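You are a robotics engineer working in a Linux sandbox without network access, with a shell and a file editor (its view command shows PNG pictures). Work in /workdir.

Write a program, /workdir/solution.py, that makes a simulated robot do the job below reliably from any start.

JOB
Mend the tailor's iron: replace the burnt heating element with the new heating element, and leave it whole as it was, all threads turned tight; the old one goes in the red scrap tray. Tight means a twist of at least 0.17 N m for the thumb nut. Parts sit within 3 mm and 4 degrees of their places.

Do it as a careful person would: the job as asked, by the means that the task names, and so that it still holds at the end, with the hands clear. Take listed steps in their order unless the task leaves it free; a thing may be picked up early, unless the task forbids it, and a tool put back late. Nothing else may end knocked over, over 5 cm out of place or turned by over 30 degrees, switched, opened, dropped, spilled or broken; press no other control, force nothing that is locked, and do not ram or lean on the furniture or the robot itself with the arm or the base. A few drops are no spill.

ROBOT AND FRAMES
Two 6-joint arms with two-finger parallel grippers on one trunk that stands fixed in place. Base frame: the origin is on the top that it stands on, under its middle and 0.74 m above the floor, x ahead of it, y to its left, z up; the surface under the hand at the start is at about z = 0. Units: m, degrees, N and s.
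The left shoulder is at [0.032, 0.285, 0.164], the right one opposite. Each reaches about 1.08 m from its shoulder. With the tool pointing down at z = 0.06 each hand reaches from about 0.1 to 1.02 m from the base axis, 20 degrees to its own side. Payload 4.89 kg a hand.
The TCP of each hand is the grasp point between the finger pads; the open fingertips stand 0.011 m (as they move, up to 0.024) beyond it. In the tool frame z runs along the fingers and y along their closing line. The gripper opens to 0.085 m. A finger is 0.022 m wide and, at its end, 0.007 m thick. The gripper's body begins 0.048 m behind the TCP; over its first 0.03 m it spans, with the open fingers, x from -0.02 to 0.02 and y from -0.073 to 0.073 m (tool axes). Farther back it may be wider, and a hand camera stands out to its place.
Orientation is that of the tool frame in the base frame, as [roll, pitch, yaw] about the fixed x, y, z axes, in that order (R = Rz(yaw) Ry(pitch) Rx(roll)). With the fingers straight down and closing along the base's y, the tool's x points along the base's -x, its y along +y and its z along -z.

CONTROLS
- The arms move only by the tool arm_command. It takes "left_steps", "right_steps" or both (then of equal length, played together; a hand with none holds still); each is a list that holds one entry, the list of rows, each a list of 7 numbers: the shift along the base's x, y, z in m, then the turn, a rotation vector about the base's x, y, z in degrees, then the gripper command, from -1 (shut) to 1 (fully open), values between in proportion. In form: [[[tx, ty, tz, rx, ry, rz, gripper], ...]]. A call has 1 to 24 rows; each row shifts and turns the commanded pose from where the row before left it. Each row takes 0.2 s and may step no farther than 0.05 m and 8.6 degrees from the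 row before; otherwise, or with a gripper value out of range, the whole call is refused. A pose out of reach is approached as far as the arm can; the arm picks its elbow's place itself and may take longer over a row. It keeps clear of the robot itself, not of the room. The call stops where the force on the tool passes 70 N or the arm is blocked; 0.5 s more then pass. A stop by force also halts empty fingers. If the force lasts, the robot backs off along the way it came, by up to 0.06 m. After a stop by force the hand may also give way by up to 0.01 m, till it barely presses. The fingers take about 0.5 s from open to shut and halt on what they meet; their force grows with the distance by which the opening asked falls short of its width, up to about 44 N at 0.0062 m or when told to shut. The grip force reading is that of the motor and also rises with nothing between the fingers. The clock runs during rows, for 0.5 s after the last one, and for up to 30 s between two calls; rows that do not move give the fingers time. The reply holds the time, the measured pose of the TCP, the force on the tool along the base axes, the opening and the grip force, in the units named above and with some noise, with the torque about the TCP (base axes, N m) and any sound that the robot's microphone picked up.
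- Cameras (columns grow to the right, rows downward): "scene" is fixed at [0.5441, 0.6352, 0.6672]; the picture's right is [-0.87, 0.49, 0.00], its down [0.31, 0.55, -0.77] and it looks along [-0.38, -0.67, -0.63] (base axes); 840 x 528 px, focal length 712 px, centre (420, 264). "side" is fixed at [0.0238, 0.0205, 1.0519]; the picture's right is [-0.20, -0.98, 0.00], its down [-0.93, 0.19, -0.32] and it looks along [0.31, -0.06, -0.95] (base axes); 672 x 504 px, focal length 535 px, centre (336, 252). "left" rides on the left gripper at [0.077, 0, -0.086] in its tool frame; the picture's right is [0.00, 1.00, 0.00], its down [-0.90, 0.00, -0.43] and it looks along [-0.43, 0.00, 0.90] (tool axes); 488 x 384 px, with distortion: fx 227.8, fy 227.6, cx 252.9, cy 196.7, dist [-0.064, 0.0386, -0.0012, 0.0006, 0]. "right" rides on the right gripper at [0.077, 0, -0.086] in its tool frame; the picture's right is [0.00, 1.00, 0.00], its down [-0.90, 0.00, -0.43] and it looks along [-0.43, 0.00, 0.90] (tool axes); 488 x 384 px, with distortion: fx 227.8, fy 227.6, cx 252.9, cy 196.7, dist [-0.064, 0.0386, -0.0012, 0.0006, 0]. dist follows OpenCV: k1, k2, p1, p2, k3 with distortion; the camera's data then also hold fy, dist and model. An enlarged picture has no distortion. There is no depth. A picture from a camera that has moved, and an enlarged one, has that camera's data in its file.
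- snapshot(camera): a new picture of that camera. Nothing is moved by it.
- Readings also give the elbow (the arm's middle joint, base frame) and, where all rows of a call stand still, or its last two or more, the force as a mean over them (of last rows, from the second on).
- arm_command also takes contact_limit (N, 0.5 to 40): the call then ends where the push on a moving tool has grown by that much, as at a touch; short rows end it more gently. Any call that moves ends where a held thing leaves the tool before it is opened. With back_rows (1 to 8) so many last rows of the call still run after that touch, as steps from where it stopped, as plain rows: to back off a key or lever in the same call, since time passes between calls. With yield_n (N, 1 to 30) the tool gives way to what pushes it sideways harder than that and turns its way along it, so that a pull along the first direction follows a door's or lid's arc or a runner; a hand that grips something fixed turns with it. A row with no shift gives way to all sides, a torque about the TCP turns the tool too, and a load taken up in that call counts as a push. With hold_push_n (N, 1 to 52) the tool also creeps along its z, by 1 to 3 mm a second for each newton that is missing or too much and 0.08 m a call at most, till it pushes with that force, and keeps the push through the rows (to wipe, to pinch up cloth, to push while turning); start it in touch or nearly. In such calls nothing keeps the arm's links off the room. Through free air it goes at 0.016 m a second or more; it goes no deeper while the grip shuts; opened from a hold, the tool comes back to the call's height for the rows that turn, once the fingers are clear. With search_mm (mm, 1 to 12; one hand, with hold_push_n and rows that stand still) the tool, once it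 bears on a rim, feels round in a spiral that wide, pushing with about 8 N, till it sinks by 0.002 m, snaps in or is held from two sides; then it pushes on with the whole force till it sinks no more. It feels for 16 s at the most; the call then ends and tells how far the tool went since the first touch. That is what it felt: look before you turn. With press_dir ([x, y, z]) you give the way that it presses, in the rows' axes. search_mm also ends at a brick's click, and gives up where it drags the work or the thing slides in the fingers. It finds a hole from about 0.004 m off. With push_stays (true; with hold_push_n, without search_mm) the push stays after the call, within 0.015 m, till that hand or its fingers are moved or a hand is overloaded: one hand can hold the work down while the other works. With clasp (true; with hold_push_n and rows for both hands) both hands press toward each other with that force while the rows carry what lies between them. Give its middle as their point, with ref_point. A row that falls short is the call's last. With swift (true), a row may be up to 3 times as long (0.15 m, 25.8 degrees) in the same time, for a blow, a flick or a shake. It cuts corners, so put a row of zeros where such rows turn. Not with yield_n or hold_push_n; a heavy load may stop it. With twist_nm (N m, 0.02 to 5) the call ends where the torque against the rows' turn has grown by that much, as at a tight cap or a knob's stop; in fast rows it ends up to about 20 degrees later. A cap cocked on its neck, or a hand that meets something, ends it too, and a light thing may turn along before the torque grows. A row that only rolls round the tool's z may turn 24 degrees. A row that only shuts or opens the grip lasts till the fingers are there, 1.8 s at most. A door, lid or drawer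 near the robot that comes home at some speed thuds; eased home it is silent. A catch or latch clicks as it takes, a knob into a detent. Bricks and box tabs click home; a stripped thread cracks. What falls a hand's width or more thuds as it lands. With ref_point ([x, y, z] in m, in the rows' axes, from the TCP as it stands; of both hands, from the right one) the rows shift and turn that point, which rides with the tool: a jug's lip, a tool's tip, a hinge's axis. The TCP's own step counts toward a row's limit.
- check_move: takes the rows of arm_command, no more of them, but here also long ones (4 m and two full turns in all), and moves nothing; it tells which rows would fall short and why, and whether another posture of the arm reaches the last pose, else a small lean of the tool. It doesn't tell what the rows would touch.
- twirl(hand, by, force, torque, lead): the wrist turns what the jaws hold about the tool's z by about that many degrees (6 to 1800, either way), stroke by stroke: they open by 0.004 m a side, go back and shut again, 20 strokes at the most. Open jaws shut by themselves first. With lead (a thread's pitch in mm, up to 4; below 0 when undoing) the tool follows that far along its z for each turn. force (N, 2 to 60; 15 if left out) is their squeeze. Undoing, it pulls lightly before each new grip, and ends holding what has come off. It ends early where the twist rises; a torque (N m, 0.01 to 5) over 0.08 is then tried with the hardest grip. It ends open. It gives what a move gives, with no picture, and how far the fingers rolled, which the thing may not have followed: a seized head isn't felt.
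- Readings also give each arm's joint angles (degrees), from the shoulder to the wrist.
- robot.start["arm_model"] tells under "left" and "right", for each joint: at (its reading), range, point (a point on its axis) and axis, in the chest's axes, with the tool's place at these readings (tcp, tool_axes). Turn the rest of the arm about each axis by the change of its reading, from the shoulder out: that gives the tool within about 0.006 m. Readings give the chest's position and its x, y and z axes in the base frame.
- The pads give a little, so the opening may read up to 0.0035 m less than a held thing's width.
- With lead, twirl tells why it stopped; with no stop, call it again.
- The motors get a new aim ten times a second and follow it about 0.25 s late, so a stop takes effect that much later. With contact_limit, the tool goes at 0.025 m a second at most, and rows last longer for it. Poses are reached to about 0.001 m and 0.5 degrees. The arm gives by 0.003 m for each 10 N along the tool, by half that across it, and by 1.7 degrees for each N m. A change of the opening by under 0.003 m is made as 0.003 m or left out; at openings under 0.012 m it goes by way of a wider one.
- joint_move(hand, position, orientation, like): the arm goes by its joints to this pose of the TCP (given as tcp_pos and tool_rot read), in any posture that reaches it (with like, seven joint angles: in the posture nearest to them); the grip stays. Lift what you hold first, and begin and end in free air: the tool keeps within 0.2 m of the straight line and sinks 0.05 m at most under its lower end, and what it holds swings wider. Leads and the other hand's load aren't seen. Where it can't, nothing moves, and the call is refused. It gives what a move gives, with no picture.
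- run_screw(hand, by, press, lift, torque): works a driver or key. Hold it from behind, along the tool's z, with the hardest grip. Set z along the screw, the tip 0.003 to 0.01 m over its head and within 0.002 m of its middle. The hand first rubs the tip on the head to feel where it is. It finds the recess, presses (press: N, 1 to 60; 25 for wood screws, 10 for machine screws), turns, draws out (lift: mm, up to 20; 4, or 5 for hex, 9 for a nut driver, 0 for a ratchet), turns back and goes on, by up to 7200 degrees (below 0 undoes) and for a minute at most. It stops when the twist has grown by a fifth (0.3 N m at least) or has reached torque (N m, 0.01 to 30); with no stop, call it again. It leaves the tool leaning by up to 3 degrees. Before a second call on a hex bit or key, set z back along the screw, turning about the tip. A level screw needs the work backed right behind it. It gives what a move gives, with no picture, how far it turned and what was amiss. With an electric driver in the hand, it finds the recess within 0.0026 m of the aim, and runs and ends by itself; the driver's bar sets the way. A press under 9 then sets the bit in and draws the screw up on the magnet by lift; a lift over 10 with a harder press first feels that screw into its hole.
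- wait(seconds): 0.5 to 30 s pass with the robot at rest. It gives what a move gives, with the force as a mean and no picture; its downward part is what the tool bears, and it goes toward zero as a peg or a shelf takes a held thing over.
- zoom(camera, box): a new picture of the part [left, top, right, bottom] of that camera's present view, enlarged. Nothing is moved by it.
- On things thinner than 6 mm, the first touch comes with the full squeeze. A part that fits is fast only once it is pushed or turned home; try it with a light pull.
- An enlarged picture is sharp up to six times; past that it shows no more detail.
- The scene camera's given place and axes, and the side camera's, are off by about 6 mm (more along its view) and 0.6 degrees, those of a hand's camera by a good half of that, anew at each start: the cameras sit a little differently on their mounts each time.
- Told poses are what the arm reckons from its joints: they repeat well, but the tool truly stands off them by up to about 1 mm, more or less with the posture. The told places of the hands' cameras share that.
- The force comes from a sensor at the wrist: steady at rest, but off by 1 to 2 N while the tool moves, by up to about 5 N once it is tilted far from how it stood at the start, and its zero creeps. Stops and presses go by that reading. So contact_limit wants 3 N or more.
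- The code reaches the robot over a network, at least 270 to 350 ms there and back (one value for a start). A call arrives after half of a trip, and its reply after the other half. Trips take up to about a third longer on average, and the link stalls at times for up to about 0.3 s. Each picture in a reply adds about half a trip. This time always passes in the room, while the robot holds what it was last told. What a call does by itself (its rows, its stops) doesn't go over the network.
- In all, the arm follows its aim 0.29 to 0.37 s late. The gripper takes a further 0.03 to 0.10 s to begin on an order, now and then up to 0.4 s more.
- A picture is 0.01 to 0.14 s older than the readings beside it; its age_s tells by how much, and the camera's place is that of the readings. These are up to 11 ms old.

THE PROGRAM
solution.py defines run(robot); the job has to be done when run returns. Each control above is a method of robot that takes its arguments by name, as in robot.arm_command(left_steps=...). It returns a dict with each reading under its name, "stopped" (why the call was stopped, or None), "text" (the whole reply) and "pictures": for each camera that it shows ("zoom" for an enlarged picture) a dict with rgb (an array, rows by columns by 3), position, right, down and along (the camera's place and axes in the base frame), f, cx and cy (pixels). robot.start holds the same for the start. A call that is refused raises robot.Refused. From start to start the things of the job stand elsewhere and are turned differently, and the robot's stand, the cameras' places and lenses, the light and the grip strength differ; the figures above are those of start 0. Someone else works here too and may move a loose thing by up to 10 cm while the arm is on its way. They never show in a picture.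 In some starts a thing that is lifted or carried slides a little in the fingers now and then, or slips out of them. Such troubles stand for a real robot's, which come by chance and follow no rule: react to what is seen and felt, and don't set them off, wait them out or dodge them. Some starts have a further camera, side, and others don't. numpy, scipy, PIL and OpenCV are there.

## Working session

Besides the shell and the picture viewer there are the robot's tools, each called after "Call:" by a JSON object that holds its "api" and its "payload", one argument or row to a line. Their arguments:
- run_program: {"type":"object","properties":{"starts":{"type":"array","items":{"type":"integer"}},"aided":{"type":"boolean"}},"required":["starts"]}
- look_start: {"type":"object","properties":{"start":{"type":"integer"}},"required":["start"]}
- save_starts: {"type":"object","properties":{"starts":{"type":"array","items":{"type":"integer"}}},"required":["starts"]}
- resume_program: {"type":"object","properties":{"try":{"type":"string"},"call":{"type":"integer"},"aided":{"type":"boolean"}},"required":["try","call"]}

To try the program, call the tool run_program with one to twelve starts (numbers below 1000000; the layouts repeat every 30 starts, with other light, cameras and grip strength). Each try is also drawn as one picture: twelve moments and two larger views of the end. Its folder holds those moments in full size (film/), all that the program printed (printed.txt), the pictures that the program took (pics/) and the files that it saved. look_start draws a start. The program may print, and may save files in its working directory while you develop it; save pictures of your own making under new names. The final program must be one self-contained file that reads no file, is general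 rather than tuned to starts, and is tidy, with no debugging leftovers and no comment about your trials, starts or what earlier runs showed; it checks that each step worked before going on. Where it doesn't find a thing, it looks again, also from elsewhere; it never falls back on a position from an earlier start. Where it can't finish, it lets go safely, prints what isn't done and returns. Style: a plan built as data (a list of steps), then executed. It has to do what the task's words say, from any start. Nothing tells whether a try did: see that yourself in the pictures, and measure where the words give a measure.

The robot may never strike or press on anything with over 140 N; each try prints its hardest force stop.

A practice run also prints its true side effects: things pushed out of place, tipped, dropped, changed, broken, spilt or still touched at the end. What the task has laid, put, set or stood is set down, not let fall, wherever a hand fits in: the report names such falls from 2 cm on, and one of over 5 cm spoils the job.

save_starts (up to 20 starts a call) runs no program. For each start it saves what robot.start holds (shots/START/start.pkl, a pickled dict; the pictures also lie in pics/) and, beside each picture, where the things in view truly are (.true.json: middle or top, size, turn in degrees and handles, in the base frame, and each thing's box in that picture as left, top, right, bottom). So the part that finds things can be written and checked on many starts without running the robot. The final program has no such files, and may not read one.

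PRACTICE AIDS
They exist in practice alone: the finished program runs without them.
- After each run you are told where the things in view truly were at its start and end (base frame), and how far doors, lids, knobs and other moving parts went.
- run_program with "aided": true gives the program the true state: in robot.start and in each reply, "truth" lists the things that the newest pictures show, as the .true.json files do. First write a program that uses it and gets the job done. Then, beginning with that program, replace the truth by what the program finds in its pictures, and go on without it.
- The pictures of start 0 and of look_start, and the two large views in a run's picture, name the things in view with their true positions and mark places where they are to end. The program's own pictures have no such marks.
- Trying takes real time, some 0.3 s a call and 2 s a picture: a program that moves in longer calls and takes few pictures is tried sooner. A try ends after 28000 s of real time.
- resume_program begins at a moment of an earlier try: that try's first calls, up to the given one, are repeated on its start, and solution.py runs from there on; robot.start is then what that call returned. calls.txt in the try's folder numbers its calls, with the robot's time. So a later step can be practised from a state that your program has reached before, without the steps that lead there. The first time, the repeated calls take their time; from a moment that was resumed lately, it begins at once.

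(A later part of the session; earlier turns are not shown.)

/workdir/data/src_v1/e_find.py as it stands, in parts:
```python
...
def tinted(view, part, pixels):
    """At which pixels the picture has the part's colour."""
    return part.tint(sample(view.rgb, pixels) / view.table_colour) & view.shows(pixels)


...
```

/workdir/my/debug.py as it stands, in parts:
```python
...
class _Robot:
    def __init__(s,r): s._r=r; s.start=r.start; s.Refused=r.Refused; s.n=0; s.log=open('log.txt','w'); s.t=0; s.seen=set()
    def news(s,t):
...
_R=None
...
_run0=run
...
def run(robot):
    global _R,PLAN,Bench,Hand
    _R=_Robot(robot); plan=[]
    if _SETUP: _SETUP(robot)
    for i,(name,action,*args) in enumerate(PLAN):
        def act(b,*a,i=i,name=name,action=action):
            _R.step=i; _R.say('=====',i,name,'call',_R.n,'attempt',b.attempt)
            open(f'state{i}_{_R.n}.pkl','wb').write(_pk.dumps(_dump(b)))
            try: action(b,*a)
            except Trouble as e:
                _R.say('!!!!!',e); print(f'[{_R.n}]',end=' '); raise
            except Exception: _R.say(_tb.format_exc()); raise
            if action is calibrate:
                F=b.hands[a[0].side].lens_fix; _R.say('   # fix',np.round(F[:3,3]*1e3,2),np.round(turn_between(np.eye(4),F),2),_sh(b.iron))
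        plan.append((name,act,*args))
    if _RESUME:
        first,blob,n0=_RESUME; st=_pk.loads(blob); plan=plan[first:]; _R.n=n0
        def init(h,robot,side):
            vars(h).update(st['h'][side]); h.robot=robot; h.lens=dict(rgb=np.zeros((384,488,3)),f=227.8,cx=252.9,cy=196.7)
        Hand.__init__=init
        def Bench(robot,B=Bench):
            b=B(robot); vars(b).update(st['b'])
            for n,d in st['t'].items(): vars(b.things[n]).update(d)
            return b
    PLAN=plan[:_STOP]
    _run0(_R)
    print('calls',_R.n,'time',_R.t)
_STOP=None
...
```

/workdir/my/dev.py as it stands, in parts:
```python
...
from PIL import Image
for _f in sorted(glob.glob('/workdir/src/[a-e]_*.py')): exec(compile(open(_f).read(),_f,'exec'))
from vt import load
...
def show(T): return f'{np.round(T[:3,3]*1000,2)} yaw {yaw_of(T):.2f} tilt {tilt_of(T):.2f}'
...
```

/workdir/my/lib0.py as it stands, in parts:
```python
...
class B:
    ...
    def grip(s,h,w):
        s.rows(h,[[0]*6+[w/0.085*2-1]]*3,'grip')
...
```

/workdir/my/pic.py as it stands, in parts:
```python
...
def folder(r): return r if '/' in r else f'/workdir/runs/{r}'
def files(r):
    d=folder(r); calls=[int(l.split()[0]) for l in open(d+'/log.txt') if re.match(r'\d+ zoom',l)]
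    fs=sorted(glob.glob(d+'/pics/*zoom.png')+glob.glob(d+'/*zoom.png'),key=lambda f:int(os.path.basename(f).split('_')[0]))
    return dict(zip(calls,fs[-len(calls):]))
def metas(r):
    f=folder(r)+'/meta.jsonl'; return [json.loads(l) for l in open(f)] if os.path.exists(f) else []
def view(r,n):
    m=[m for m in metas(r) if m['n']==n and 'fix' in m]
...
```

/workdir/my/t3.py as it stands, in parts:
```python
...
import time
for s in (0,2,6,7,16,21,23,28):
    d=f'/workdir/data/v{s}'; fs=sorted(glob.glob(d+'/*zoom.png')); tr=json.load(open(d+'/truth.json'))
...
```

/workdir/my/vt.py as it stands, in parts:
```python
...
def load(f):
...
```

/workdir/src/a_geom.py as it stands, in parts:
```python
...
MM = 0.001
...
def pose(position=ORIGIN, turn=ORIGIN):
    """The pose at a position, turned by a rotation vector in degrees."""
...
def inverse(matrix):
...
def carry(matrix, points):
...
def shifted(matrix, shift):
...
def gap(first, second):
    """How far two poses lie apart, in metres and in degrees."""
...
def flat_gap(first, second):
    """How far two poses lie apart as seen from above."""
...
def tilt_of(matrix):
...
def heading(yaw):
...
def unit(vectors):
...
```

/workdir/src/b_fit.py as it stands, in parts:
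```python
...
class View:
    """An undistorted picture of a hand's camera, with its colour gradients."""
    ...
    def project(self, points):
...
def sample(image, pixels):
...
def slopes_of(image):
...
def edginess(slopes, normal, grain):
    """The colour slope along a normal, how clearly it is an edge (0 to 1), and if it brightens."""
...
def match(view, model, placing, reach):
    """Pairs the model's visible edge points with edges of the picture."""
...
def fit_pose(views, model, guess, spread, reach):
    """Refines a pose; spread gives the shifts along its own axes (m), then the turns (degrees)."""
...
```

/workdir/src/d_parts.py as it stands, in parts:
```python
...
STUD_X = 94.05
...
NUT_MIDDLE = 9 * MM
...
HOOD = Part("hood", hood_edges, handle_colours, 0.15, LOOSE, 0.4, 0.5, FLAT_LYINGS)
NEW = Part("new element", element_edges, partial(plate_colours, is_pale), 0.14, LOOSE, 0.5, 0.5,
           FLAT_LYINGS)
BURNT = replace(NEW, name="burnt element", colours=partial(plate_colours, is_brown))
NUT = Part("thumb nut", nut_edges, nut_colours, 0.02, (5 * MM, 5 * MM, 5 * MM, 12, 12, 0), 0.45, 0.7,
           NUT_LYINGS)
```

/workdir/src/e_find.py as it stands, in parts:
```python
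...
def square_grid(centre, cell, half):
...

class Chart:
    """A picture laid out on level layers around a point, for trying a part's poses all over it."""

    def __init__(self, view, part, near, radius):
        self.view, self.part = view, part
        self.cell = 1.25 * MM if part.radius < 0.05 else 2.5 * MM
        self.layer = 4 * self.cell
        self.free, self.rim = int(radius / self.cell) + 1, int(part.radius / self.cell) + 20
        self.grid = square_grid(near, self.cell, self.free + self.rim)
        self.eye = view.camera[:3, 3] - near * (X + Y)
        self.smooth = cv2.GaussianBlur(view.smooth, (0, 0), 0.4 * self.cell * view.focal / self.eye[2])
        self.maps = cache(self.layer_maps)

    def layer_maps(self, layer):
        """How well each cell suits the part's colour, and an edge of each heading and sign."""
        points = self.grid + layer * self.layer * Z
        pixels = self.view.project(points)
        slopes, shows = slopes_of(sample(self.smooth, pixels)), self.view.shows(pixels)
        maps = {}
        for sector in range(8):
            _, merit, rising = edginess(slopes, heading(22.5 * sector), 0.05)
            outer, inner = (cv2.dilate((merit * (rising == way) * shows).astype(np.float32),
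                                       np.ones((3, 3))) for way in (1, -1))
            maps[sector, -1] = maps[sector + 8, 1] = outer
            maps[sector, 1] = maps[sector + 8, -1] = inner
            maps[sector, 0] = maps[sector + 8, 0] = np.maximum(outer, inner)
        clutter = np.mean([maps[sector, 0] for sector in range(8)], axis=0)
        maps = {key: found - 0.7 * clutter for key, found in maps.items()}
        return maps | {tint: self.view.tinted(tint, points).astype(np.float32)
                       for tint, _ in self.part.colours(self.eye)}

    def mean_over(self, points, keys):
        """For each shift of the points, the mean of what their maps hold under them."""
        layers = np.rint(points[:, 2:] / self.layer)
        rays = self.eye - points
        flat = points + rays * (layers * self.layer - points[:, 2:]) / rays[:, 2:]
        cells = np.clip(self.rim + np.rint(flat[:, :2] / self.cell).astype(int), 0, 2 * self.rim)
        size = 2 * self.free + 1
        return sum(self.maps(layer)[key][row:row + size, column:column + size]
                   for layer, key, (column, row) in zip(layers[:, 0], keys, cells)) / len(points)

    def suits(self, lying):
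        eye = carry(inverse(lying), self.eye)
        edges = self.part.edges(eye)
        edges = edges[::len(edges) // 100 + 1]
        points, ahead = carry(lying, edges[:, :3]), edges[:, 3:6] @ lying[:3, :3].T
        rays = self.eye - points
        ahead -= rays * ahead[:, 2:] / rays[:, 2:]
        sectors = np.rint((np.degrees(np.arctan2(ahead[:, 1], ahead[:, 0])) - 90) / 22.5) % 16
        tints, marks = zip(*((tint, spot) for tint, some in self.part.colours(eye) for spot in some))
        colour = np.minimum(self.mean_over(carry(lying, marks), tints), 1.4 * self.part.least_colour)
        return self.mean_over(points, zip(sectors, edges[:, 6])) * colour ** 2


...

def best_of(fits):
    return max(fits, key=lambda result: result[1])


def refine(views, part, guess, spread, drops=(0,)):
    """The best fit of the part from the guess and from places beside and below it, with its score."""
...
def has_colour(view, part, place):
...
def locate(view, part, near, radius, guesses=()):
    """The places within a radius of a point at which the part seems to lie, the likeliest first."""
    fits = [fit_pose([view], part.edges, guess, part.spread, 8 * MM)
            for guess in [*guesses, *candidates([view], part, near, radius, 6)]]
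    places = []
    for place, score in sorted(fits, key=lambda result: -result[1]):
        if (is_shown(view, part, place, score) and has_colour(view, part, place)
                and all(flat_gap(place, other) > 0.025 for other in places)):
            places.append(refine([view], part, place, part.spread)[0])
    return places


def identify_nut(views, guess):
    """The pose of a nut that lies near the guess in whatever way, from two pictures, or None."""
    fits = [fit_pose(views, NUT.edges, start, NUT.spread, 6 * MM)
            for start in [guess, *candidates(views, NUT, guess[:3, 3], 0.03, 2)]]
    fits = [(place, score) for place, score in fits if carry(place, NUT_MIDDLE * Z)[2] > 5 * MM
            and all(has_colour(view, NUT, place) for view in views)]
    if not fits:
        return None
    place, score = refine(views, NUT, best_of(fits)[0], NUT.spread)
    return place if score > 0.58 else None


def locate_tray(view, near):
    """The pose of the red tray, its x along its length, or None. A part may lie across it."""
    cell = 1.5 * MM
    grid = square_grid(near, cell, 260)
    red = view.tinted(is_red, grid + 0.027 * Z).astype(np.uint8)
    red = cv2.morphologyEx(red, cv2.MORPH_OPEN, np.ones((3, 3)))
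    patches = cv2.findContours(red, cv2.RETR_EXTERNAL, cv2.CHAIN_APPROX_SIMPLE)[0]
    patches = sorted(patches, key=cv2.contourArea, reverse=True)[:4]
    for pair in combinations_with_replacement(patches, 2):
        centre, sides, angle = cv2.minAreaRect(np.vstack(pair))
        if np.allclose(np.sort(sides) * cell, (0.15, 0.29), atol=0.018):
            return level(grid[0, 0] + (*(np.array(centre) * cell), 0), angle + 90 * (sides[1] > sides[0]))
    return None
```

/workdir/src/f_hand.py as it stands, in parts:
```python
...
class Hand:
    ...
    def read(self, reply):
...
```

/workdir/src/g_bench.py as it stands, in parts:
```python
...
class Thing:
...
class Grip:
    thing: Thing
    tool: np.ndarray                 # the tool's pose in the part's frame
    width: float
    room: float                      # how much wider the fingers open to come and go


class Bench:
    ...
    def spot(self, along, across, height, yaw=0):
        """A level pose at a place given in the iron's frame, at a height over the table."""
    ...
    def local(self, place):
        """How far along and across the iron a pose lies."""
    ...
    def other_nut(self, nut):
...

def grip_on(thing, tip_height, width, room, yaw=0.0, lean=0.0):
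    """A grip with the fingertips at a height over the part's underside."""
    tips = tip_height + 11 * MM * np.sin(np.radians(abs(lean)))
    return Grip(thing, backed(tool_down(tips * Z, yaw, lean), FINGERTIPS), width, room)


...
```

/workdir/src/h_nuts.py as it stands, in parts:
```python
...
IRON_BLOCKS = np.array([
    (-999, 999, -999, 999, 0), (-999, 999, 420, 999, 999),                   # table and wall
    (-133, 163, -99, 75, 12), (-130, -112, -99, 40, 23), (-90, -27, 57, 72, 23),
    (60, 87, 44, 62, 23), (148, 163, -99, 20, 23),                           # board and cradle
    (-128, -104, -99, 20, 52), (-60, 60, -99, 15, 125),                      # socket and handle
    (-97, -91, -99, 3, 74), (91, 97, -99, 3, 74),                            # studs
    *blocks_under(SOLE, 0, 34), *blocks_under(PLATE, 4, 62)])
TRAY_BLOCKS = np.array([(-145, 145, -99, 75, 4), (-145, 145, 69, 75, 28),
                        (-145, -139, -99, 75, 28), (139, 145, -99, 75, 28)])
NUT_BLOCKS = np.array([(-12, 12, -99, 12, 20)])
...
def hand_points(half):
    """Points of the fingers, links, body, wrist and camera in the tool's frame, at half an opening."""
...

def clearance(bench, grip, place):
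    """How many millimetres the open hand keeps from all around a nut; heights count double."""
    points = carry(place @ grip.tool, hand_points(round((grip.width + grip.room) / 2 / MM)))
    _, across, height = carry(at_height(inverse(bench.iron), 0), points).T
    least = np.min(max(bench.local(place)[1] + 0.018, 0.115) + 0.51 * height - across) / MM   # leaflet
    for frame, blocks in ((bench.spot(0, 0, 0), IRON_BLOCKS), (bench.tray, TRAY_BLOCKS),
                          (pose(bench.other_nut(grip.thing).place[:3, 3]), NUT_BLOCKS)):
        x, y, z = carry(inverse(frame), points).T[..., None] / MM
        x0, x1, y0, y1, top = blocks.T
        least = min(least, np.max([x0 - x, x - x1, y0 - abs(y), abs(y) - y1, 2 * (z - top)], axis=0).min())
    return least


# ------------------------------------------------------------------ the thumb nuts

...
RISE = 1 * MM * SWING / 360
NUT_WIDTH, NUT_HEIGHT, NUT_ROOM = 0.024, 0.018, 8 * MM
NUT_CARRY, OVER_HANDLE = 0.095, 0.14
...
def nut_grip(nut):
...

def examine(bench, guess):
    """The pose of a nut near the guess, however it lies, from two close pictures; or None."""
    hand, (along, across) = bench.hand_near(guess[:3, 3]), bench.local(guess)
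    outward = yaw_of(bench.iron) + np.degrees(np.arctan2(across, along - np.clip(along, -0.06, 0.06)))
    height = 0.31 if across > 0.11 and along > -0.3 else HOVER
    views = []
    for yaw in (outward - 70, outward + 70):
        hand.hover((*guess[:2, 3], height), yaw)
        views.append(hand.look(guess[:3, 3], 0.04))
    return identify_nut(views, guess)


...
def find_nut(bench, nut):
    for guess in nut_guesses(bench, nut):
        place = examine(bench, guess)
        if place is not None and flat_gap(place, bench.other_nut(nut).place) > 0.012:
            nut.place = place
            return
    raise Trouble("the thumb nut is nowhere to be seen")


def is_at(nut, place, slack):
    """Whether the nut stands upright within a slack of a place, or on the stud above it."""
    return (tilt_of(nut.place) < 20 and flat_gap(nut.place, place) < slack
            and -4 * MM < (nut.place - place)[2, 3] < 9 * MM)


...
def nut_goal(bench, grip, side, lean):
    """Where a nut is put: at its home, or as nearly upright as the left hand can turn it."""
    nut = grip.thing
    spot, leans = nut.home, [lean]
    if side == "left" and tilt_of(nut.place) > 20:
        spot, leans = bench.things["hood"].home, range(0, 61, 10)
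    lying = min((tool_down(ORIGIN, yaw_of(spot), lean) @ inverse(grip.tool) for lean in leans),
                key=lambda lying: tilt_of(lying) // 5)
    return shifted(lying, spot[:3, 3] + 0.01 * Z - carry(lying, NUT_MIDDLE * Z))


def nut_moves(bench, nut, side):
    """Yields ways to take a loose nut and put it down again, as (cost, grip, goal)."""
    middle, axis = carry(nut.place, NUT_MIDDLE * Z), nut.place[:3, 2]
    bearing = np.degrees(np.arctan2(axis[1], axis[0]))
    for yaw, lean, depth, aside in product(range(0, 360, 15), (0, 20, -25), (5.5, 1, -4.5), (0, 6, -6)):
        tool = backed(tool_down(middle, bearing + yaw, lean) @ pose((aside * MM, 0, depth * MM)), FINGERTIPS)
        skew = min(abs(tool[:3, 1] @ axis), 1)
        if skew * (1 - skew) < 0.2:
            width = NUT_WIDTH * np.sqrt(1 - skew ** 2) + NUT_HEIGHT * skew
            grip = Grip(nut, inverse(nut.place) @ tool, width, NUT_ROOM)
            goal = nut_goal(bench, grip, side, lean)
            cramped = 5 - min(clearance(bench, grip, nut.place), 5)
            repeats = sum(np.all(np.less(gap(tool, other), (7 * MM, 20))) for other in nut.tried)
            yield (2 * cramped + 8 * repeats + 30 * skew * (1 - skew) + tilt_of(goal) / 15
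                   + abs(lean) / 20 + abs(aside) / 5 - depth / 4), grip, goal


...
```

View /tmp/m.png

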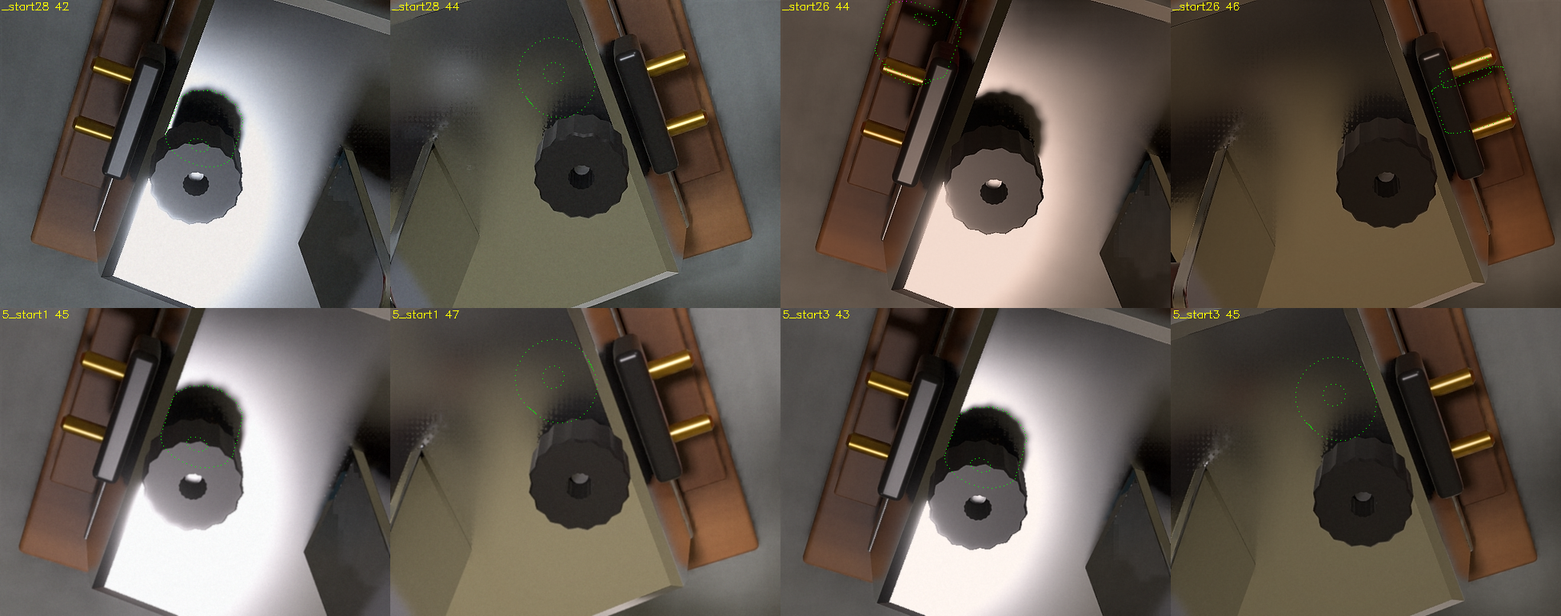

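```bash
cd /workdir && python3 - <<'E'
p='/workdir/src/e_find.py'; s=open(p).read()
a=s.index('class Chart:'); b=s.index('def best_of(')
s=s[:a]+'''class Chart:
    """A picture laid out on level layers around a point, for trying a part's poses all over it."""

    def __init__(self, view, part, near, radius):
        self.view, self.part = view, part
        self.cell = 1.25 * MM if part.radius < 0.05 else 2.5 * MM
        self.layer = 4 * self.cell
        self.free, self.rim = int(radius / self.cell) + 1, int(part.radius / self.cell) + 20
        self.grid = square_grid(near, self.cell, self.free + self.rim)
        self.eye = view.camera[:3, 3] - near * (X + Y)
        self.smooth = cv2.GaussianBlur(view.smooth, (0, 0), 0.4 * self.cell * view.focal / self.eye[2])
        self.layers = {}

    def layer_maps(self, layer):
        """How well, in per cent, each cell suits each colour, and an edge of each heading and sign."""
        points = self.grid + layer * self.layer * Z
        pixels = self.view.project(points)
        slopes, shows = slopes_of(sample(self.smooth, pixels)), self.view.shows(pixels)
        maps = {}
        for sector in range(8):
            _, merit, rising = edginess(slopes, heading(22.5 * sector).astype(np.float32), 0.05)
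            for sign in (1, -1):
                maps[sector, sign] = cv2.dilate(merit * (shows & (rising == -sign)), np.ones((3, 3)))
            maps[sector, 0] = np.maximum(maps[sector, 1], maps[sector, -1])
        clutter = np.mean([maps[sector, 0] for sector in range(8)], axis=0)
        maps = {key: (100 * found - 70 * clutter).astype(np.int8) for key, found in maps.items()}
        maps |= {(sector + 8, -sign): found for (sector, sign), found in maps.items()}
        return maps | {tint: (100 * self.view.tinted(tint, points)).astype(np.int8)
                       for tint, _ in self.part.colours(self.eye)}

    def mean_over(self, points, keys):
        """For each shift of the points, the mean of what their maps hold under them."""
        layers = np.rint(points[:, 2:] / self.layer)
        rays = self.eye - points
        flat = points + rays * (layers * self.layer - points[:, 2:]) / rays[:, 2:]
        cells = np.clip(self.rim + np.rint(flat[:, :2] / self.cell).astype(int), 0, 2 * self.rim)
        size = 2 * self.free + 1
        total = np.zeros((size, size), np.int16)
        for layer, key, (column, row) in zip(layers[:, 0], keys, cells):
            if layer not in self.layers:
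                self.layers[layer] = self.layer_maps(layer)
            total += self.layers[layer][key][row:row + size, column:column + size]
        return total / np.float32(100 * len(points))

    def suits(self, lying):
        """For each shift of a pose, how well the picture suits its edges and how well its colours."""
        eye = carry(inverse(lying), self.eye)
        edges = self.part.edges(eye)
        edges = edges[::len(edges) // 100 + 1]
        points, ahead = carry(lying, edges[:, :3]), edges[:, 3:6] @ lying[:3, :3].T
        rays = self.eye - points
        ahead -= rays * ahead[:, 2:] / rays[:, 2:]
        sectors = np.rint((np.degrees(np.arctan2(ahead[:, 1], ahead[:, 0])) - 90) / 22.5) % 16
        tints, marks = zip(*((tint, spot) for tint, some in self.part.colours(eye) for spot in some))
        return (self.mean_over(points, zip(sectors, edges[:, 6])),
                self.mean_over(carry(lying, marks), tints))


def candidates(views, part, near, radius, count):
    """For each group of the part's lyings, the poses around a point that best suit the pictures.

    The colours have to suit only one of the pictures, since glare may hide them in the other.
    """
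    charts = [Chart(view, part, near, radius) for view in views]
    shifts = square_grid(near, charts[0].cell, charts[0].free)
    for group in part.lyings:
        best, which = np.zeros((2, *shifts.shape[:2]), np.float32)
        for index, lying in enumerate(group):
            edges, colours = zip(*(chart.suits(lying) for chart in charts))
            score = sum(edges) * np.minimum(np.max(colours, axis=0), 1.4 * part.least_colour) ** 2
            which[score > best] = index
            best = np.maximum(best, score)
        for _ in range(count):
            row, column = np.unravel_index(best.argmax(), best.shape)
            if best[row, column] > 0:
                yield shifted(group[int(which[row, column])], shifts[row, column])
            cv2.circle(best, (int(column), int(row)), 4, 0, -1)


'''+s[b:]
s=s.replace("and all(has_colour(view, NUT, place) for view in views)]","and any(has_colour(view, NUT, place) for view in views)]")
open(p,'w').write(s)
E
cd my; cat > t5.py <<'E'
"replays every examine pair of a run: python3 t5.py RUN [max]"
from pic import *
import time,resource
r=sys.argv[1]; L=open(folder(r)+'/log.txt').read().split('\n'); F=files(r); M={m['n']:m for m in metas(r) if 'fix' in m}
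def V(n): m=M[n]; return View(load(F[n]),np.array(m['fix']),m['w'],np.array(m['tc']))
zs=[];cnt=0
for l in L:
    if re.match(r'\d+ zoom',l): zs.append(int(l.split()[0]))
    if 'identify_nut' in l:
        a,b=zs[-2:]; tool=np.array(M[b]['tool']); vs=[V(a),V(b)]
        # guess = where the two zoom centres' rays meet
        A=[];B=[]
        for v in vs:
            d=unit(v.camera[:3,:3]@np.r_[(v.size/2-v.centre)/v.focal,1]); P=np.eye(3)-np.outer(d,d); A.append(P); B.append(P@v.camera[:3,3])
        g=np.linalg.lstsq(np.vstack(A),np.concatenate(B),rcond=None)[0]
        t=time.time(); fits=[fit_pose(vs,NUT.edges,s,NUT.spread,6*MM) for s in [pose(g),*candidates(vs,NUT,g,.03,2)]]
        ok=[f for f in fits if carry(f[0],NUT_MIDDLE*Z)[2]>5*MM and any(has_colour(v,NUT,f[0]) for v in vs)]
        if ok:
            T,s=refine(vs,NUT,best_of(ok)[0],NUT.spread)
            print(a,b,np.round(g*1e3),'->',np.round(carry(T,9*MM*Z)*1e3,1),f't{tilt_of(T):.0f} s{s:.2f}',[bool(has_colour(v,NUT,T)) for v in vs],'***' if s>.58 else '',round(time.time()-t,1),flush=True)
        else: print(a,b,np.round(g*1e3),'none')
        cnt+=1
        if cnt>=int(sys.argv[2]): break
print('MB',resource.getrusage(0).ru_maxrss/1e3)
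E
for s in 1 3 28; do python3 t5.py 025_start$s 3; done; python3 t5.py 025_start26 70 > /tmp/o26.txt; sort -t's' -k2 /tmp/o26.txt | tail -40
```

```text
45 47 [290. 177.  66.] -> [290.1 176.8  70.6] t5 s0.63 [False, True] *** 3.1
53 55 [319. 203.  33.] -> [320.7 203.9   9.9] t48 s0.43 [True, True]  3.1
57 59 [292. 178.  67.] -> [289.6 176.8  70.6] t1 s0.59 [False, True] *** 3.3
MB 143.08
43 45 [291. 177.  55.] -> [290.6 176.7  70.9] t3 s0.60 [False, True] *** 3.1
51 53 [293. 177.  56.] -> [290.4 176.7  71.2] t1 s0.63 [False, True] *** 3.1
55 57 [318. 206.  56.] -> [290.4 176.6  70.6] t0 s0.69 [False, True] *** 3.1
MB 141.452
42 44 [292. -23.  64.] -> [291.9 -23.6  70.9] t7 s0.66 [False, True] *** 3.0
50 52 [296. -24.  65.] -> [291.3 -23.9  71. ] t2 s0.73 [False, True] *** 3.0
54 56 [302.   2.  43.] -> [291.1 -23.6  71.2] t3 s0.76 [False, True] *** 3.1
MB 139.96
526 529 [346. 607.  77.] -> [346.3 624.6  41.1] t142 s0.37 [True, True]  2.5
368 371 [342. 621.  42.] -> [345.3 623.7  36.9] t146 s0.37 [True, True]  2.8
443 446 [356. 127.  18.] -> [356.7 125.6  34.6] t97 s0.38 [False, False]  3.0
401 404 [348.  -7.  13.] -> [330.9 -39.3  11. ] t86 s0.38 [False, True]  3.1
349 351 [191. 378.  90.] -> [160.6 371.   71.2] t93 s0.38 [True, True]  3.0
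60 62 [236. 364.  29.] -> [222.9 354.6  18.4] t12 s0.39 [False, False]  3.0
275 278 [349. 146.  78.] -> [331.6 172.2  74.1] t36 s0.39 [True, False]  2.7
304 307 [359. 112.  40.] -> [367.7  92.8   5.6] t91 s0.40 [False, False]  2.8
705 707 [236. 382.  13.] -> [224.7 354.8  25. ] t39 s0.40 [False, True]  2.8
535 537 [326. -77.  38.] -> [297.8 -63.7  69. ] t1 s0.41 [True, True]  2.5
392 395 [376. 624.  31.] -> [343.8 621.6  37.3] t165 s0.42 [True, True]  2.9
504 507 [356.  69.  36.] -> [363.1  50.5  76.2] t96 s0.43 [False, True]  2.6
280 282 [298. 158.  71.] -> [322.9 156.3  20.3] t8 s0.45 [False, True]  2.8
438 440 [319. 154.  20.] -> [323.7 153.5  12.4] t86 s0.45 [True, False]  2.9
189 191 [313. 155.  11.] -> [322.8 154.9   8.6] t88 s0.48 [True, False]  2.6
660 663 [376. 612.   9.] -> [344.1 622.2  37.6] t169 s0.49 [False, True]  2.6
480 482 [232.  93.  69.] -> [221.9  73.4  73.3] t91 s0.51 [True, False]  3.0
607 610 [397. 365.  20.] -> [426.2 374.4  66.9] t90 s0.52 [False, False]  2.6
599 601 [236. 104.  75.] -> [228.7  90.5  23.1] t95 s0.52 [True, True]  2.5
578 580 [288. 158.  74.] -> [293.3 190.4  12.2] t26 s0.53 [False, True]  2.6
65 67 [325. 182.  66.] -> [321.  152.7  17.8] t89 s0.56 [False, True]  2.9
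336 339 [361.  68.  38.] -> [340.6  55.1  17. ] t80 s0.57 [True, False]  3.1
713 715 [304. -80.  29.] -> [290.1 -62.6  70.5] t3 s0.65 [True, False] *** 2.8
44 46 [290. 126.  59.] -> [290.8 125.7  70.8] t2 s0.66 [False, True] *** 3.4
177 179 [290. 126.  59.] -> [290.8 125.7  71. ] t2 s0.70 [False, True] *** 2.6
185 187 [290. 125.  63.] -> [290.8 125.7  71. ] t2 s0.71 [False, True] *** 2.6
52 54 [289. 126.  63.] -> [290.9 125.7  71.1] t2 s0.72 [False, True] *** 3.3
270 272 [301. 197.  16.] -> [291.4 192.6   9.3] t1 s0.76 [False, True] *** 2.6
452 454 [299. 203.  26.] -> [291.2 193.1   9.1] t3 s0.80 [False, True] *** 3.0
433 435 [290. 193.  10.] -> [291.4 193.2   8.8] t3 s0.82 [False, True] *** 2.9
262 264 [289. 193.  -1.] -> [291.5 193.7  10.1] t4 s0.82 [False, True] *** 3.0
193 195 [275. 151.  65.] -> [290.6 125.9  70.9] t1 s0.82 [True, True] *** 2.6
574 576 [293. 193.   6.] -> [291.4 193.4   9.5] t4 s0.83 [False, True] *** 2.6
425 427 [290. 193.  -2.] -> [291.4 192.4   9.3] t2 s0.83 [False, True] *** 2.9
566 568 [290. 193.  -2.] -> [291.4 193.5   9.7] t3 s0.84 [False, True] *** 2.6
693 695 [290. 192.  59.] -> [291.3 193.4   9.6] t4 s0.84 [False, True] *** 2.6
589 591 [286. 175.  59.] -> [291.4 193.2   9.8] t2 s0.85 [False, True] *** 2.6
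685 687 [290. 193.  -2.] -> [291.5 193.3   9.5] t4 s0.86 [False, True] *** 2.6
296 298 [279. 174.  61.] -> [291.4 192.6   9.2] t2 s0.90 [False, True] *** 3.0
638 640 [266. 172.  61.] -> [291.2 193.    9.1] t1 s0.98 [False, True] *** 2.5
```

```bash
cd /workdir && python3 - <<'E'
p='/workdir/src/e_find.py'; s=open(p).read()
a=s.index('def identify_nut('); b=s.index('def locate_tray(')
s=s[:a]+s[b:]
open(p,'w').write(s)
p='/workdir/src/h_nuts.py'; s=open(p).read()
s=s.replace('''    (-97, -91, -99, 3, 74), (91, 97, -99, 3, 74),                            # studs
''','')
s=s.replace('''TRAY_BLOCKS =''','''STUD_BLOCKS = np.array([(x - 3, x + 3, -99, 3, 74) for x in (-STUD_X, STUD_X)])
TRAY_BLOCKS =''',1)
a=s.index('def clearance('); b=s.index('# ------------------------------------------------------------------ the thumb nuts')
s=s[:a]+'''def room(points, frame, blocks):
    """How many millimetres the points keep from the blocks of a frame; heights count double."""
    x, y, z = carry(inverse(frame), points).T[..., None] / MM
    x0, x1, y0, y1, top = blocks.T
    return np.max([x0 - x, x - x1, y0 - abs(y), abs(y) - y1, 2 * (z - top)], axis=0).min()


def clearance(bench, grip, place):
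    """The room that the open hand has at a grip on a nut. The leaflet may stand right behind the nut."""
    points = carry(place @ grip.tool, hand_points(round((grip.width + grip.room) / 2 / MM)))
    board = bench.spot(0, 0, 0)
    _, across, height = carry(inverse(board), points).T
    leaflet = max(bench.local(place)[1] + 0.018, 0.115) + 0.51 * height
    return min(np.min(leaflet - across) / MM, room(points, board, IRON_BLOCKS),
               room(points, board, STUD_BLOCKS), room(points, bench.tray, TRAY_BLOCKS),
               room(points, pose(bench.other_nut(grip.thing).place[:3, 3]), NUT_BLOCKS))


'''+s[b:]
s=s.replace('''def examine(bench, guess):''','''def middle_of(place):
    return carry(place, NUT_MIDDLE * Z)


def identify_nut(bench, views, guess):
    """The pose of a nut that lies near the guess in whatever way, from two pictures, or None."""
    fits = [fit_pose(views, NUT.edges, start, NUT.spread, 6 * MM)
            for start in [guess, *candidates(views, NUT, guess[:3, 3], 0.03, 2)]]
    fits = [(place, score) for place, score in fits
            if room([middle_of(place)], bench.spot(0, 0, 0), IRON_BLOCKS) > 5
            and any(has_colour(view, NUT, place) for view in views)]
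    if not fits:
        return None
    place, spread = best_of(fits)[0], NUT.spread
    if tilt_of(place) < 15:
        place, spread = pose(middle_of(place) - NUT_MIDDLE * Z), (*spread[:3], 0, 0, 0)
    place, score = refine(views, NUT, place, spread)
    as_expected = tilt_of(place) < 1 and flat_gap(place, guess) < 4 * MM
    return place if score > (0.42 if as_expected else 0.55) else None


def examine(bench, guess):''')
s=s.replace('''    """The pose of a nut near the guess, however it lies, from two close pictures; or None."""''','''    """Looks closely from two sides for a nut near the guess. Returns its pose, or None."""''')
s=s.replace("identify_nut(views, guess)","identify_nut(bench, views, guess)")
s=s.replace("carry(lying, NUT_MIDDLE * Z))","middle_of(lying))").replace("carry(nut.place, NUT_MIDDLE * Z), nut","middle_of(nut.place), nut")
s=s.replace("grip.room","grip.slack")
open(p,'w').write(s)
import re
for f in ('g_bench','i_steps'):
    p=f'/workdir/src/{f}.py'; s=open(p).read()
    s=s.replace("grip.room","grip.slack").replace("    room: float                      #","    slack: float                     #").replace("width, room, yaw","width, slack, yaw").replace("width, room)","width, slack)")
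    open(p,'w').write(s)
p='/workdir/src/h_nuts.py'; s=open(p).read(); s=s.replace('NUT_ROOM','NUT_SLACK').replace('def is_at(nut, place, slack)','def is_at(nut, place, radius)').replace('within a slack of','within a radius of').replace('place) < slack','place) < radius'); open(p,'w').write(s)
p='/workdir/my/debug.py'; s=open(p).read()
s=s.replace("            s.n+=1\n","            s.n+=1\n            if s.n>_MAXCALLS: raise _Stop()\n")
s=s.replace("print(f'[{_R.n}]',end=' '); raise","print(f'[{_R.n}]',end=' '); _R.troubles+=1\n                if _R.troubles>_MAXTROUBLE: print(e); raise _Stop()\n                raise")
s=s.replace("s.n=0; s.log","s.n=0; s.troubles=0; s.log")
s=s.replace("    _run0(_R)\n","    try: _run0(_R)\n    except _Stop: print('DEV STOP')\n")
s=s.replace("print('calls',_R.n,'time',_R.t)","print('calls',_R.n,'time',_R.t,'MB',__import__('resource').getrusage(0).ru_maxrss//1000)")
s+="class _Stop(BaseException): pass\n_MAXCALLS=800\n_MAXTROUBLE=4\n"
open(p,'w').write(s)
p='/workdir/my/dev.py'; s=open(p).read(); s=s.replace("[a-e]_*.py","[a-i]_*.py"); open(p,'w').write(s)
p='/workdir/my/t5.py'; s=open(p).read()
a=s.index("        t=time.time(); fits"); b=s.index("        cnt+=1")
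s=s[:a]+'''        t=time.time(); last[:]=[None,0]; T=identify_nut(bench,vs,pose(g))
        print(f's{last[1]:.2f}',a,b,np.round(g*1e3),'->',None if last[0] is None else (np.round(middle_of(last[0])*1e3,1),round(tilt_of(last[0]))),'***' if T is not None else '',flush=True)
'''+s[b:]
s=s.replace("zs=[];cnt=0","""zs=[];cnt=0
import pickle,dev
st=pickle.load(open(sorted(glob.glob(folder(r)+'/state6_*.pkl'))[0],'rb')); bench=Bench.__new__(Bench); vars(bench).update(st['b'])
last=[None,0]; r0=dev.refine
def rr(*a,**k): last[:]=r0(*a,**k); return tuple(last)
dev.refine=rr""")
open(p,'w').write(s)
E
cd my; (for s in 1 3 28; do python3 t5.py 025_start$s 3; done) & python3 t5.py 025_start26 70 > /tmp/o26.txt; wait; sort /tmp/o26.txt | tail -28
```

```text
s0.62 45 47 [290. 177.  66.] -> (array([289.5, 176.6,  70.7]), 0) ***
s0.28 53 55 [319. 203.  33.] -> (array([314.5, 201.2,  39.1]), 0) 
s0.58 57 59 [292. 178.  67.] -> (array([289.5, 176.8,  70.6]), 0) ***
MB 144.696
s0.58 43 45 [291. 177.  55.] -> (array([290.4, 176.6,  70.9]), 0) ***
s0.64 51 53 [293. 177.  56.] -> (array([290.3, 176.7,  71.2]), 0) ***
s0.68 55 57 [318. 206.  56.] -> (array([290.4, 176.6,  70.6]), 0) ***
MB 138.62
s0.67 42 44 [292. -23.  64.] -> (array([290.9, -24. ,  70.9]), 0) ***
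s0.69 50 52 [296. -24.  65.] -> (array([291.2, -23.9,  71. ]), 0) ***
s0.73 54 56 [302.   2.  43.] -> (array([291.2, -23.9,  71.1]), 0) ***
MB 142.152
s0.40 705 707 [236. 382.  13.] -> (array([224.7, 354.8,  25. ]), 39) 
s0.42 392 395 [376. 624.  31.] -> (array([343.8, 621.6,  37.3]), 165) 
s0.42 535 537 [326. -77.  38.] -> (array([297.8, -63.7,  69. ]), 0) 
s0.43 504 507 [356.  69.  36.] -> (array([363.1,  50.5,  76.2]), 96) 
s0.46 65 67 [325. 182.  66.] -> (array([303. , 174.9,  75.7]), 95) 
s0.49 660 663 [376. 612.   9.] -> (array([344.1, 622.2,  37.6]), 169) 
s0.51 480 482 [232.  93.  69.] -> (array([221.9,  73.4,  73.3]), 91) 
s0.52 607 610 [397. 365.  20.] -> (array([426.2, 374.4,  66.9]), 90) 
s0.53 578 580 [288. 158.  74.] -> (array([293.3, 190.4,  12.2]), 26) 
s0.55 280 282 [298. 158.  71.] -> (array([294.6, 192.5,  13.7]), 30) 
s0.62 44 46 [290. 126.  59.] -> (array([290.7, 125.9,  70.9]), 0) ***
s0.62 713 715 [304. -80.  29.] -> (array([290. , -62.6,  70. ]), 0) ***
s0.72 177 179 [290. 126.  59.] -> (array([290.8, 125.9,  70.9]), 0) ***
s0.72 185 187 [290. 125.  63.] -> (array([290.7, 125.9,  71. ]), 0) ***
s0.73 52 54 [289. 126.  63.] -> (array([290.8, 125.9,  71.1]), 0) ***
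s0.78 193 195 [275. 151.  65.] -> (array([290.7, 126. ,  71. ]), 0) ***
s0.78 270 272 [301. 197.  16.] -> (array([291.4, 192.7,   9.2]), 0) ***
s0.79 452 454 [299. 203.  26.] -> (array([291.6, 192.8,   8.9]), 0) ***
s0.81 262 264 [289. 193.  -1.] -> (array([291.5, 192.8,   9.6]), 0) ***
s0.81 425 427 [290. 193.  -2.] -> (array([291.3, 192.6,   9.2]), 0) ***
s0.81 589 591 [286. 175.  59.] -> (array([291.3, 193.1,   9.8]), 0) ***
s0.81 693 695 [290. 192.  59.] -> (array([291.2, 192.6,   9.2]), 0) ***
s0.82 566 568 [290. 193.  -2.] -> (array([291.4, 192.8,   9.3]), 0) ***
s0.82 574 576 [293. 193.   6.] -> (array([291.4, 192.6,   9.1]), 0) ***
s0.82 685 687 [290. 193.  -2.] -> (array([291.4, 192.6,   9. ]), 0) ***
s0.84 433 435 [290. 193.  10.] -> (array([291.5, 192.7,   8.6]), 0) ***
s0.91 296 298 [279. 174.  61.] -> (array([291.3, 192.9,   9.3]), 0) ***
s0.98 638 640 [266. 172.  61.] -> (array([291.4, 193. ,   9. ]), 0) ***
```

```bash
cd /workdir && python3 - <<'E'
p='/workdir/src/h_nuts.py'; s=open(p).read()
s=s.replace('''            if room([middle_of(place)], bench.spot(0, 0, 0), IRON_BLOCKS) > 5
            and any(has_colour(view, NUT, place) for view in views)]''','''            if may_lie_at(bench, place) and any(has_colour(view, NUT, place) for view in views)]''')
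s=s.replace('''def identify_nut(''','''def may_lie_at(bench, place):
    """Whether a nut at this pose is neither inside the iron nor up in the air."""
    free = room([middle_of(place)], bench.spot(0, 0, 0), IRON_BLOCKS)
    return 5 < free and (free < 40 or place[2, 3] < 0.05)


def identify_nut(''')
s=s.replace('''        place = examine(bench, guess)
        if place''','''        place = examine(bench, guess)
        if place is not None and gap(place, guess)[0] > 0.015:
            place = examine(bench, place)
        if place''')
open(p,'w').write(s)
E
cd my && cat > /tmp/t6.py <<'E'
import sys; sys.path.insert(0,'/workdir/my')
from pic import *
import pickle,time,resource
st=pickle.load(open(sorted(glob.glob(folder('025_start26')+'/state6_*.pkl'))[0],'rb')); b=Bench.__new__(Bench); vars(b).update(st['b'])
b.things={n:Thing(part={'hood':HOOD,'burnt element':BURNT,'new element':NEW}.get(n,NUT),**d) for n,d in st['t'].items()}
for n,t in b.things.items(): print(n,show(t.place),None if t.home is None else show(t.home))
nut=b.things['heel nut']
for n in ('heel nut','tip nut'): print(clearance(b,nut_grip(b.things[n]),b.things[n].home))
for name,P in (('side at board',b.spot(-.148,.045,.011,65)@pose(turn=90*Y)@pose(-9*MM*Z)),('upside down',b.spot(-.16,.14,.009)@pose(turn=180*Y)@pose(-9*MM*Z)),('upright beside hood',b.spot(0,.07,.012)),('side at turn place',b.spot(-.38,.3,.011,20)@pose(turn=90*Y)@pose(-9*MM*Z))):
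    nut.place=P; t=time.time(); M=sorted(nut_moves(b,nut,'left'),key=lambda m:m[0]); print(name,len(M),time.time()-t)
    for c,g,goal in M[:3]: T=P@g.tool; print('   ',round(c,1),show(T),round(g.width,4),round(clearance(b,g,P),1),'goal',show(goal),'tool',show(goal@g.tool))
# burnt / hood located from wide views?
print(resource.getrusage(0).ru_maxrss/1e3)
E
python3 /tmp/t6.py; sed -i 's/for s in (0,2,6,7,16,21,23,28)/for s in (0,2,16)/' t3.py; echo "import resource; print(resource.getrusage(0).ru_maxrss/1e3)" >> t3.py; python3 t3.py; grep -B4 "locate iron 0" ../runs/025_start26/log.txt | cut -c1-200
```

```text
heel nut [332.07 -39.13  16.81] yaw 161.78 tilt 75.31 [290.69 191.96   0.  ] yaw 90.24 tilt 0.00
tip nut [291.77 -62.09  62.  ] yaw -89.76 tilt 0.00 [346.94 -99.8   12.  ] yaw -179.76 tilt 0.00
hood [291.37  31.96  26.  ] yaw -89.76 tilt 0.00 [590.52 413.24   0.  ] yaw -89.76 tilt 0.00
burnt element [291.37  31.96  26.  ] yaw -89.76 tilt 0.00 None
new element [ 312.65 -267.95    0.  ] yaw -89.76 tilt 0.00 None
6.999999999999992
6.999999999999993
side at board 432 1.754814863204956
    6.8 [336.76 186.06  28.5 ] yaw 80.24 tilt 180.00 0.0236 6.0 goal [599.22 410.94  10.  ] yaw 165.24 tilt 90.00 tool [590.54 407.24  27.5 ] yaw -89.76 tilt 180.00
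    7.1 [335.74 180.15  38.5 ] yaw 65.24 tilt 180.00 0.018 7.0 goal [599.52 413.28  10.  ] yaw -179.76 tilt 90.00 tool [590.52 413.24  37.5 ] yaw -89.76 tilt 180.00
    7.4 [335.74 180.15  38.5 ] yaw 50.24 tilt 180.00 0.0236 7.0 goal [599.21 414.77   8.22] yaw -89.76 tilt 78.56 tool [590.43 434.3   27.68] yaw -89.76 tilt 130.00
upside down 648 2.8665308952331543
    7.0 [430.69 192.55  26.5 ] yaw -179.76 tilt 180.00 0.024 4.8 goal [590.49 421.03  14.5 ] yaw -179.76 tilt 120.00 tool [590.45 428.39  18.75] yaw -89.76 tilt 120.00
    7.7 [421.39 192.51  28.94] yaw -179.76 tilt 155.00 0.024 4.8 goal [590.48 422.2   10.78] yaw -179.76 tilt 95.00 tool [590.44 432.29  21.  ] yaw -89.76 tilt 120.00
    8.1 [430.69 192.55  31.  ] yaw -179.76 tilt 180.00 0.024 4.8 goal [590.49 421.03  14.5 ] yaw -179.76 tilt 120.00 tool [590.44 432.29  21.  ] yaw -89.76 tilt 120.00
upright beside hood 648 2.2982888221740723
    5.0 [374.54  32.26  39.62] yaw 180.00 tilt 160.00 0.024 3.5 goal [290.69 191.96   1.  ] yaw -179.51 tilt 0.00 tool [290.75 178.8   28.62] yaw 90.24 tilt 160.00
    5.1 [370.78  32.26  46.84] yaw 180.00 tilt 160.00 0.024 3.5 goal [290.69 191.96   1.  ] yaw -179.51 tilt 0.00 tool [290.73 182.55  35.84] yaw 90.24 tilt 160.00
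    6.3 [376.42  32.26  44.79] yaw 180.00 tilt 160.00 0.024 3.5 goal [290.69 191.96   1.  ] yaw -179.51 tilt 0.00 tool [290.76 176.91  33.79] yaw 90.24 tilt 160.00
side at turn place 432 1.6750903129577637
    5.8 [584.12 411.16  28.5 ] yaw -159.76 tilt 180.00 0.018 6.0 goal [581.52 413.2   10.  ] yaw 0.24 tilt 90.00 tool [590.54 407.24  27.5 ] yaw -89.76 tilt 180.00
    6.2 [589.75 413.23  28.5 ] yaw -174.76 tilt 180.00 0.0236 4.7 goal [581.84 410.87  10.  ] yaw 15.24 tilt 90.00 tool [590.52 413.24  27.5 ] yaw -89.76 tilt 180.00
    6.7 [589.75 413.23  33.  ] yaw -174.76 tilt 180.00 0.0236 7.0 goal [581.84 410.87  10.  ] yaw 15.24 tilt 90.00 tool [590.52 413.24  32.  ] yaw -89.76 tilt 180.00
89.3
0 ['[240.93 -18.65  27.19] yaw -89.67 tilt 0.47'] [0.24, -0.026, 0.076] 2.4 
    ['[ 266.34 -298.62   13.03] yaw -99.35 tilt 3.24'] [0.265, -0.315, 0.024] -99.0 4 5.1
2 ['[290.91 -72.13  27.16] yaw -90.07 tilt 0.29'] [0.29, -0.076, 0.076] 2.3 
    ['[ 220.33 -299.8    13.35] yaw -178.04 tilt 4.04'] [0.204, -0.3, 0.022] -178.0 4 5.0
16 ['[288.83  33.65  22.56] yaw -89.88 tilt 0.38'] [0.29, 0.024, 0.076] 2.3 
    ['[ 386.89 -302.84    9.96] yaw -174.99 tilt 10.83'] [0.373, -0.307, 0.022] -175.0 12 5.1
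184.172
===== 1 find the iron call 2 attempt 0
3 8.4 r 3 d [-0.2, 0.2, -0.1] 0  -> [410.5, -420.2, 420.2] [-180.0, -0.1, -180.0] F [-0.4, 0.1, -1.0] T [0.01, -0.05, 0.02] w 0.0851 j6 -22.5  
4 12.9 l 18 d [-129.8, -420.1, -50.0] 0  -> [279.1, 0.2, 369.1] [180.0, -0.1, 180.0] F [-0.3, -0.1, -0.6] T [0.05, -0.05, 0.01] w 0.0851 j6 46.0  
5 zoom {'camera': 'left', 'box': [0, 0, 488, 384]} [new [305, -291, 26] 148 8] [hood [290, 24, 76] -90 0] [nut [290, 126, 71] -90 0] [nut [290, -62, 71] -90 0] [soleplate [290, 15, 43] -90 0] [leaflet
   # locate iron 0 hits
```

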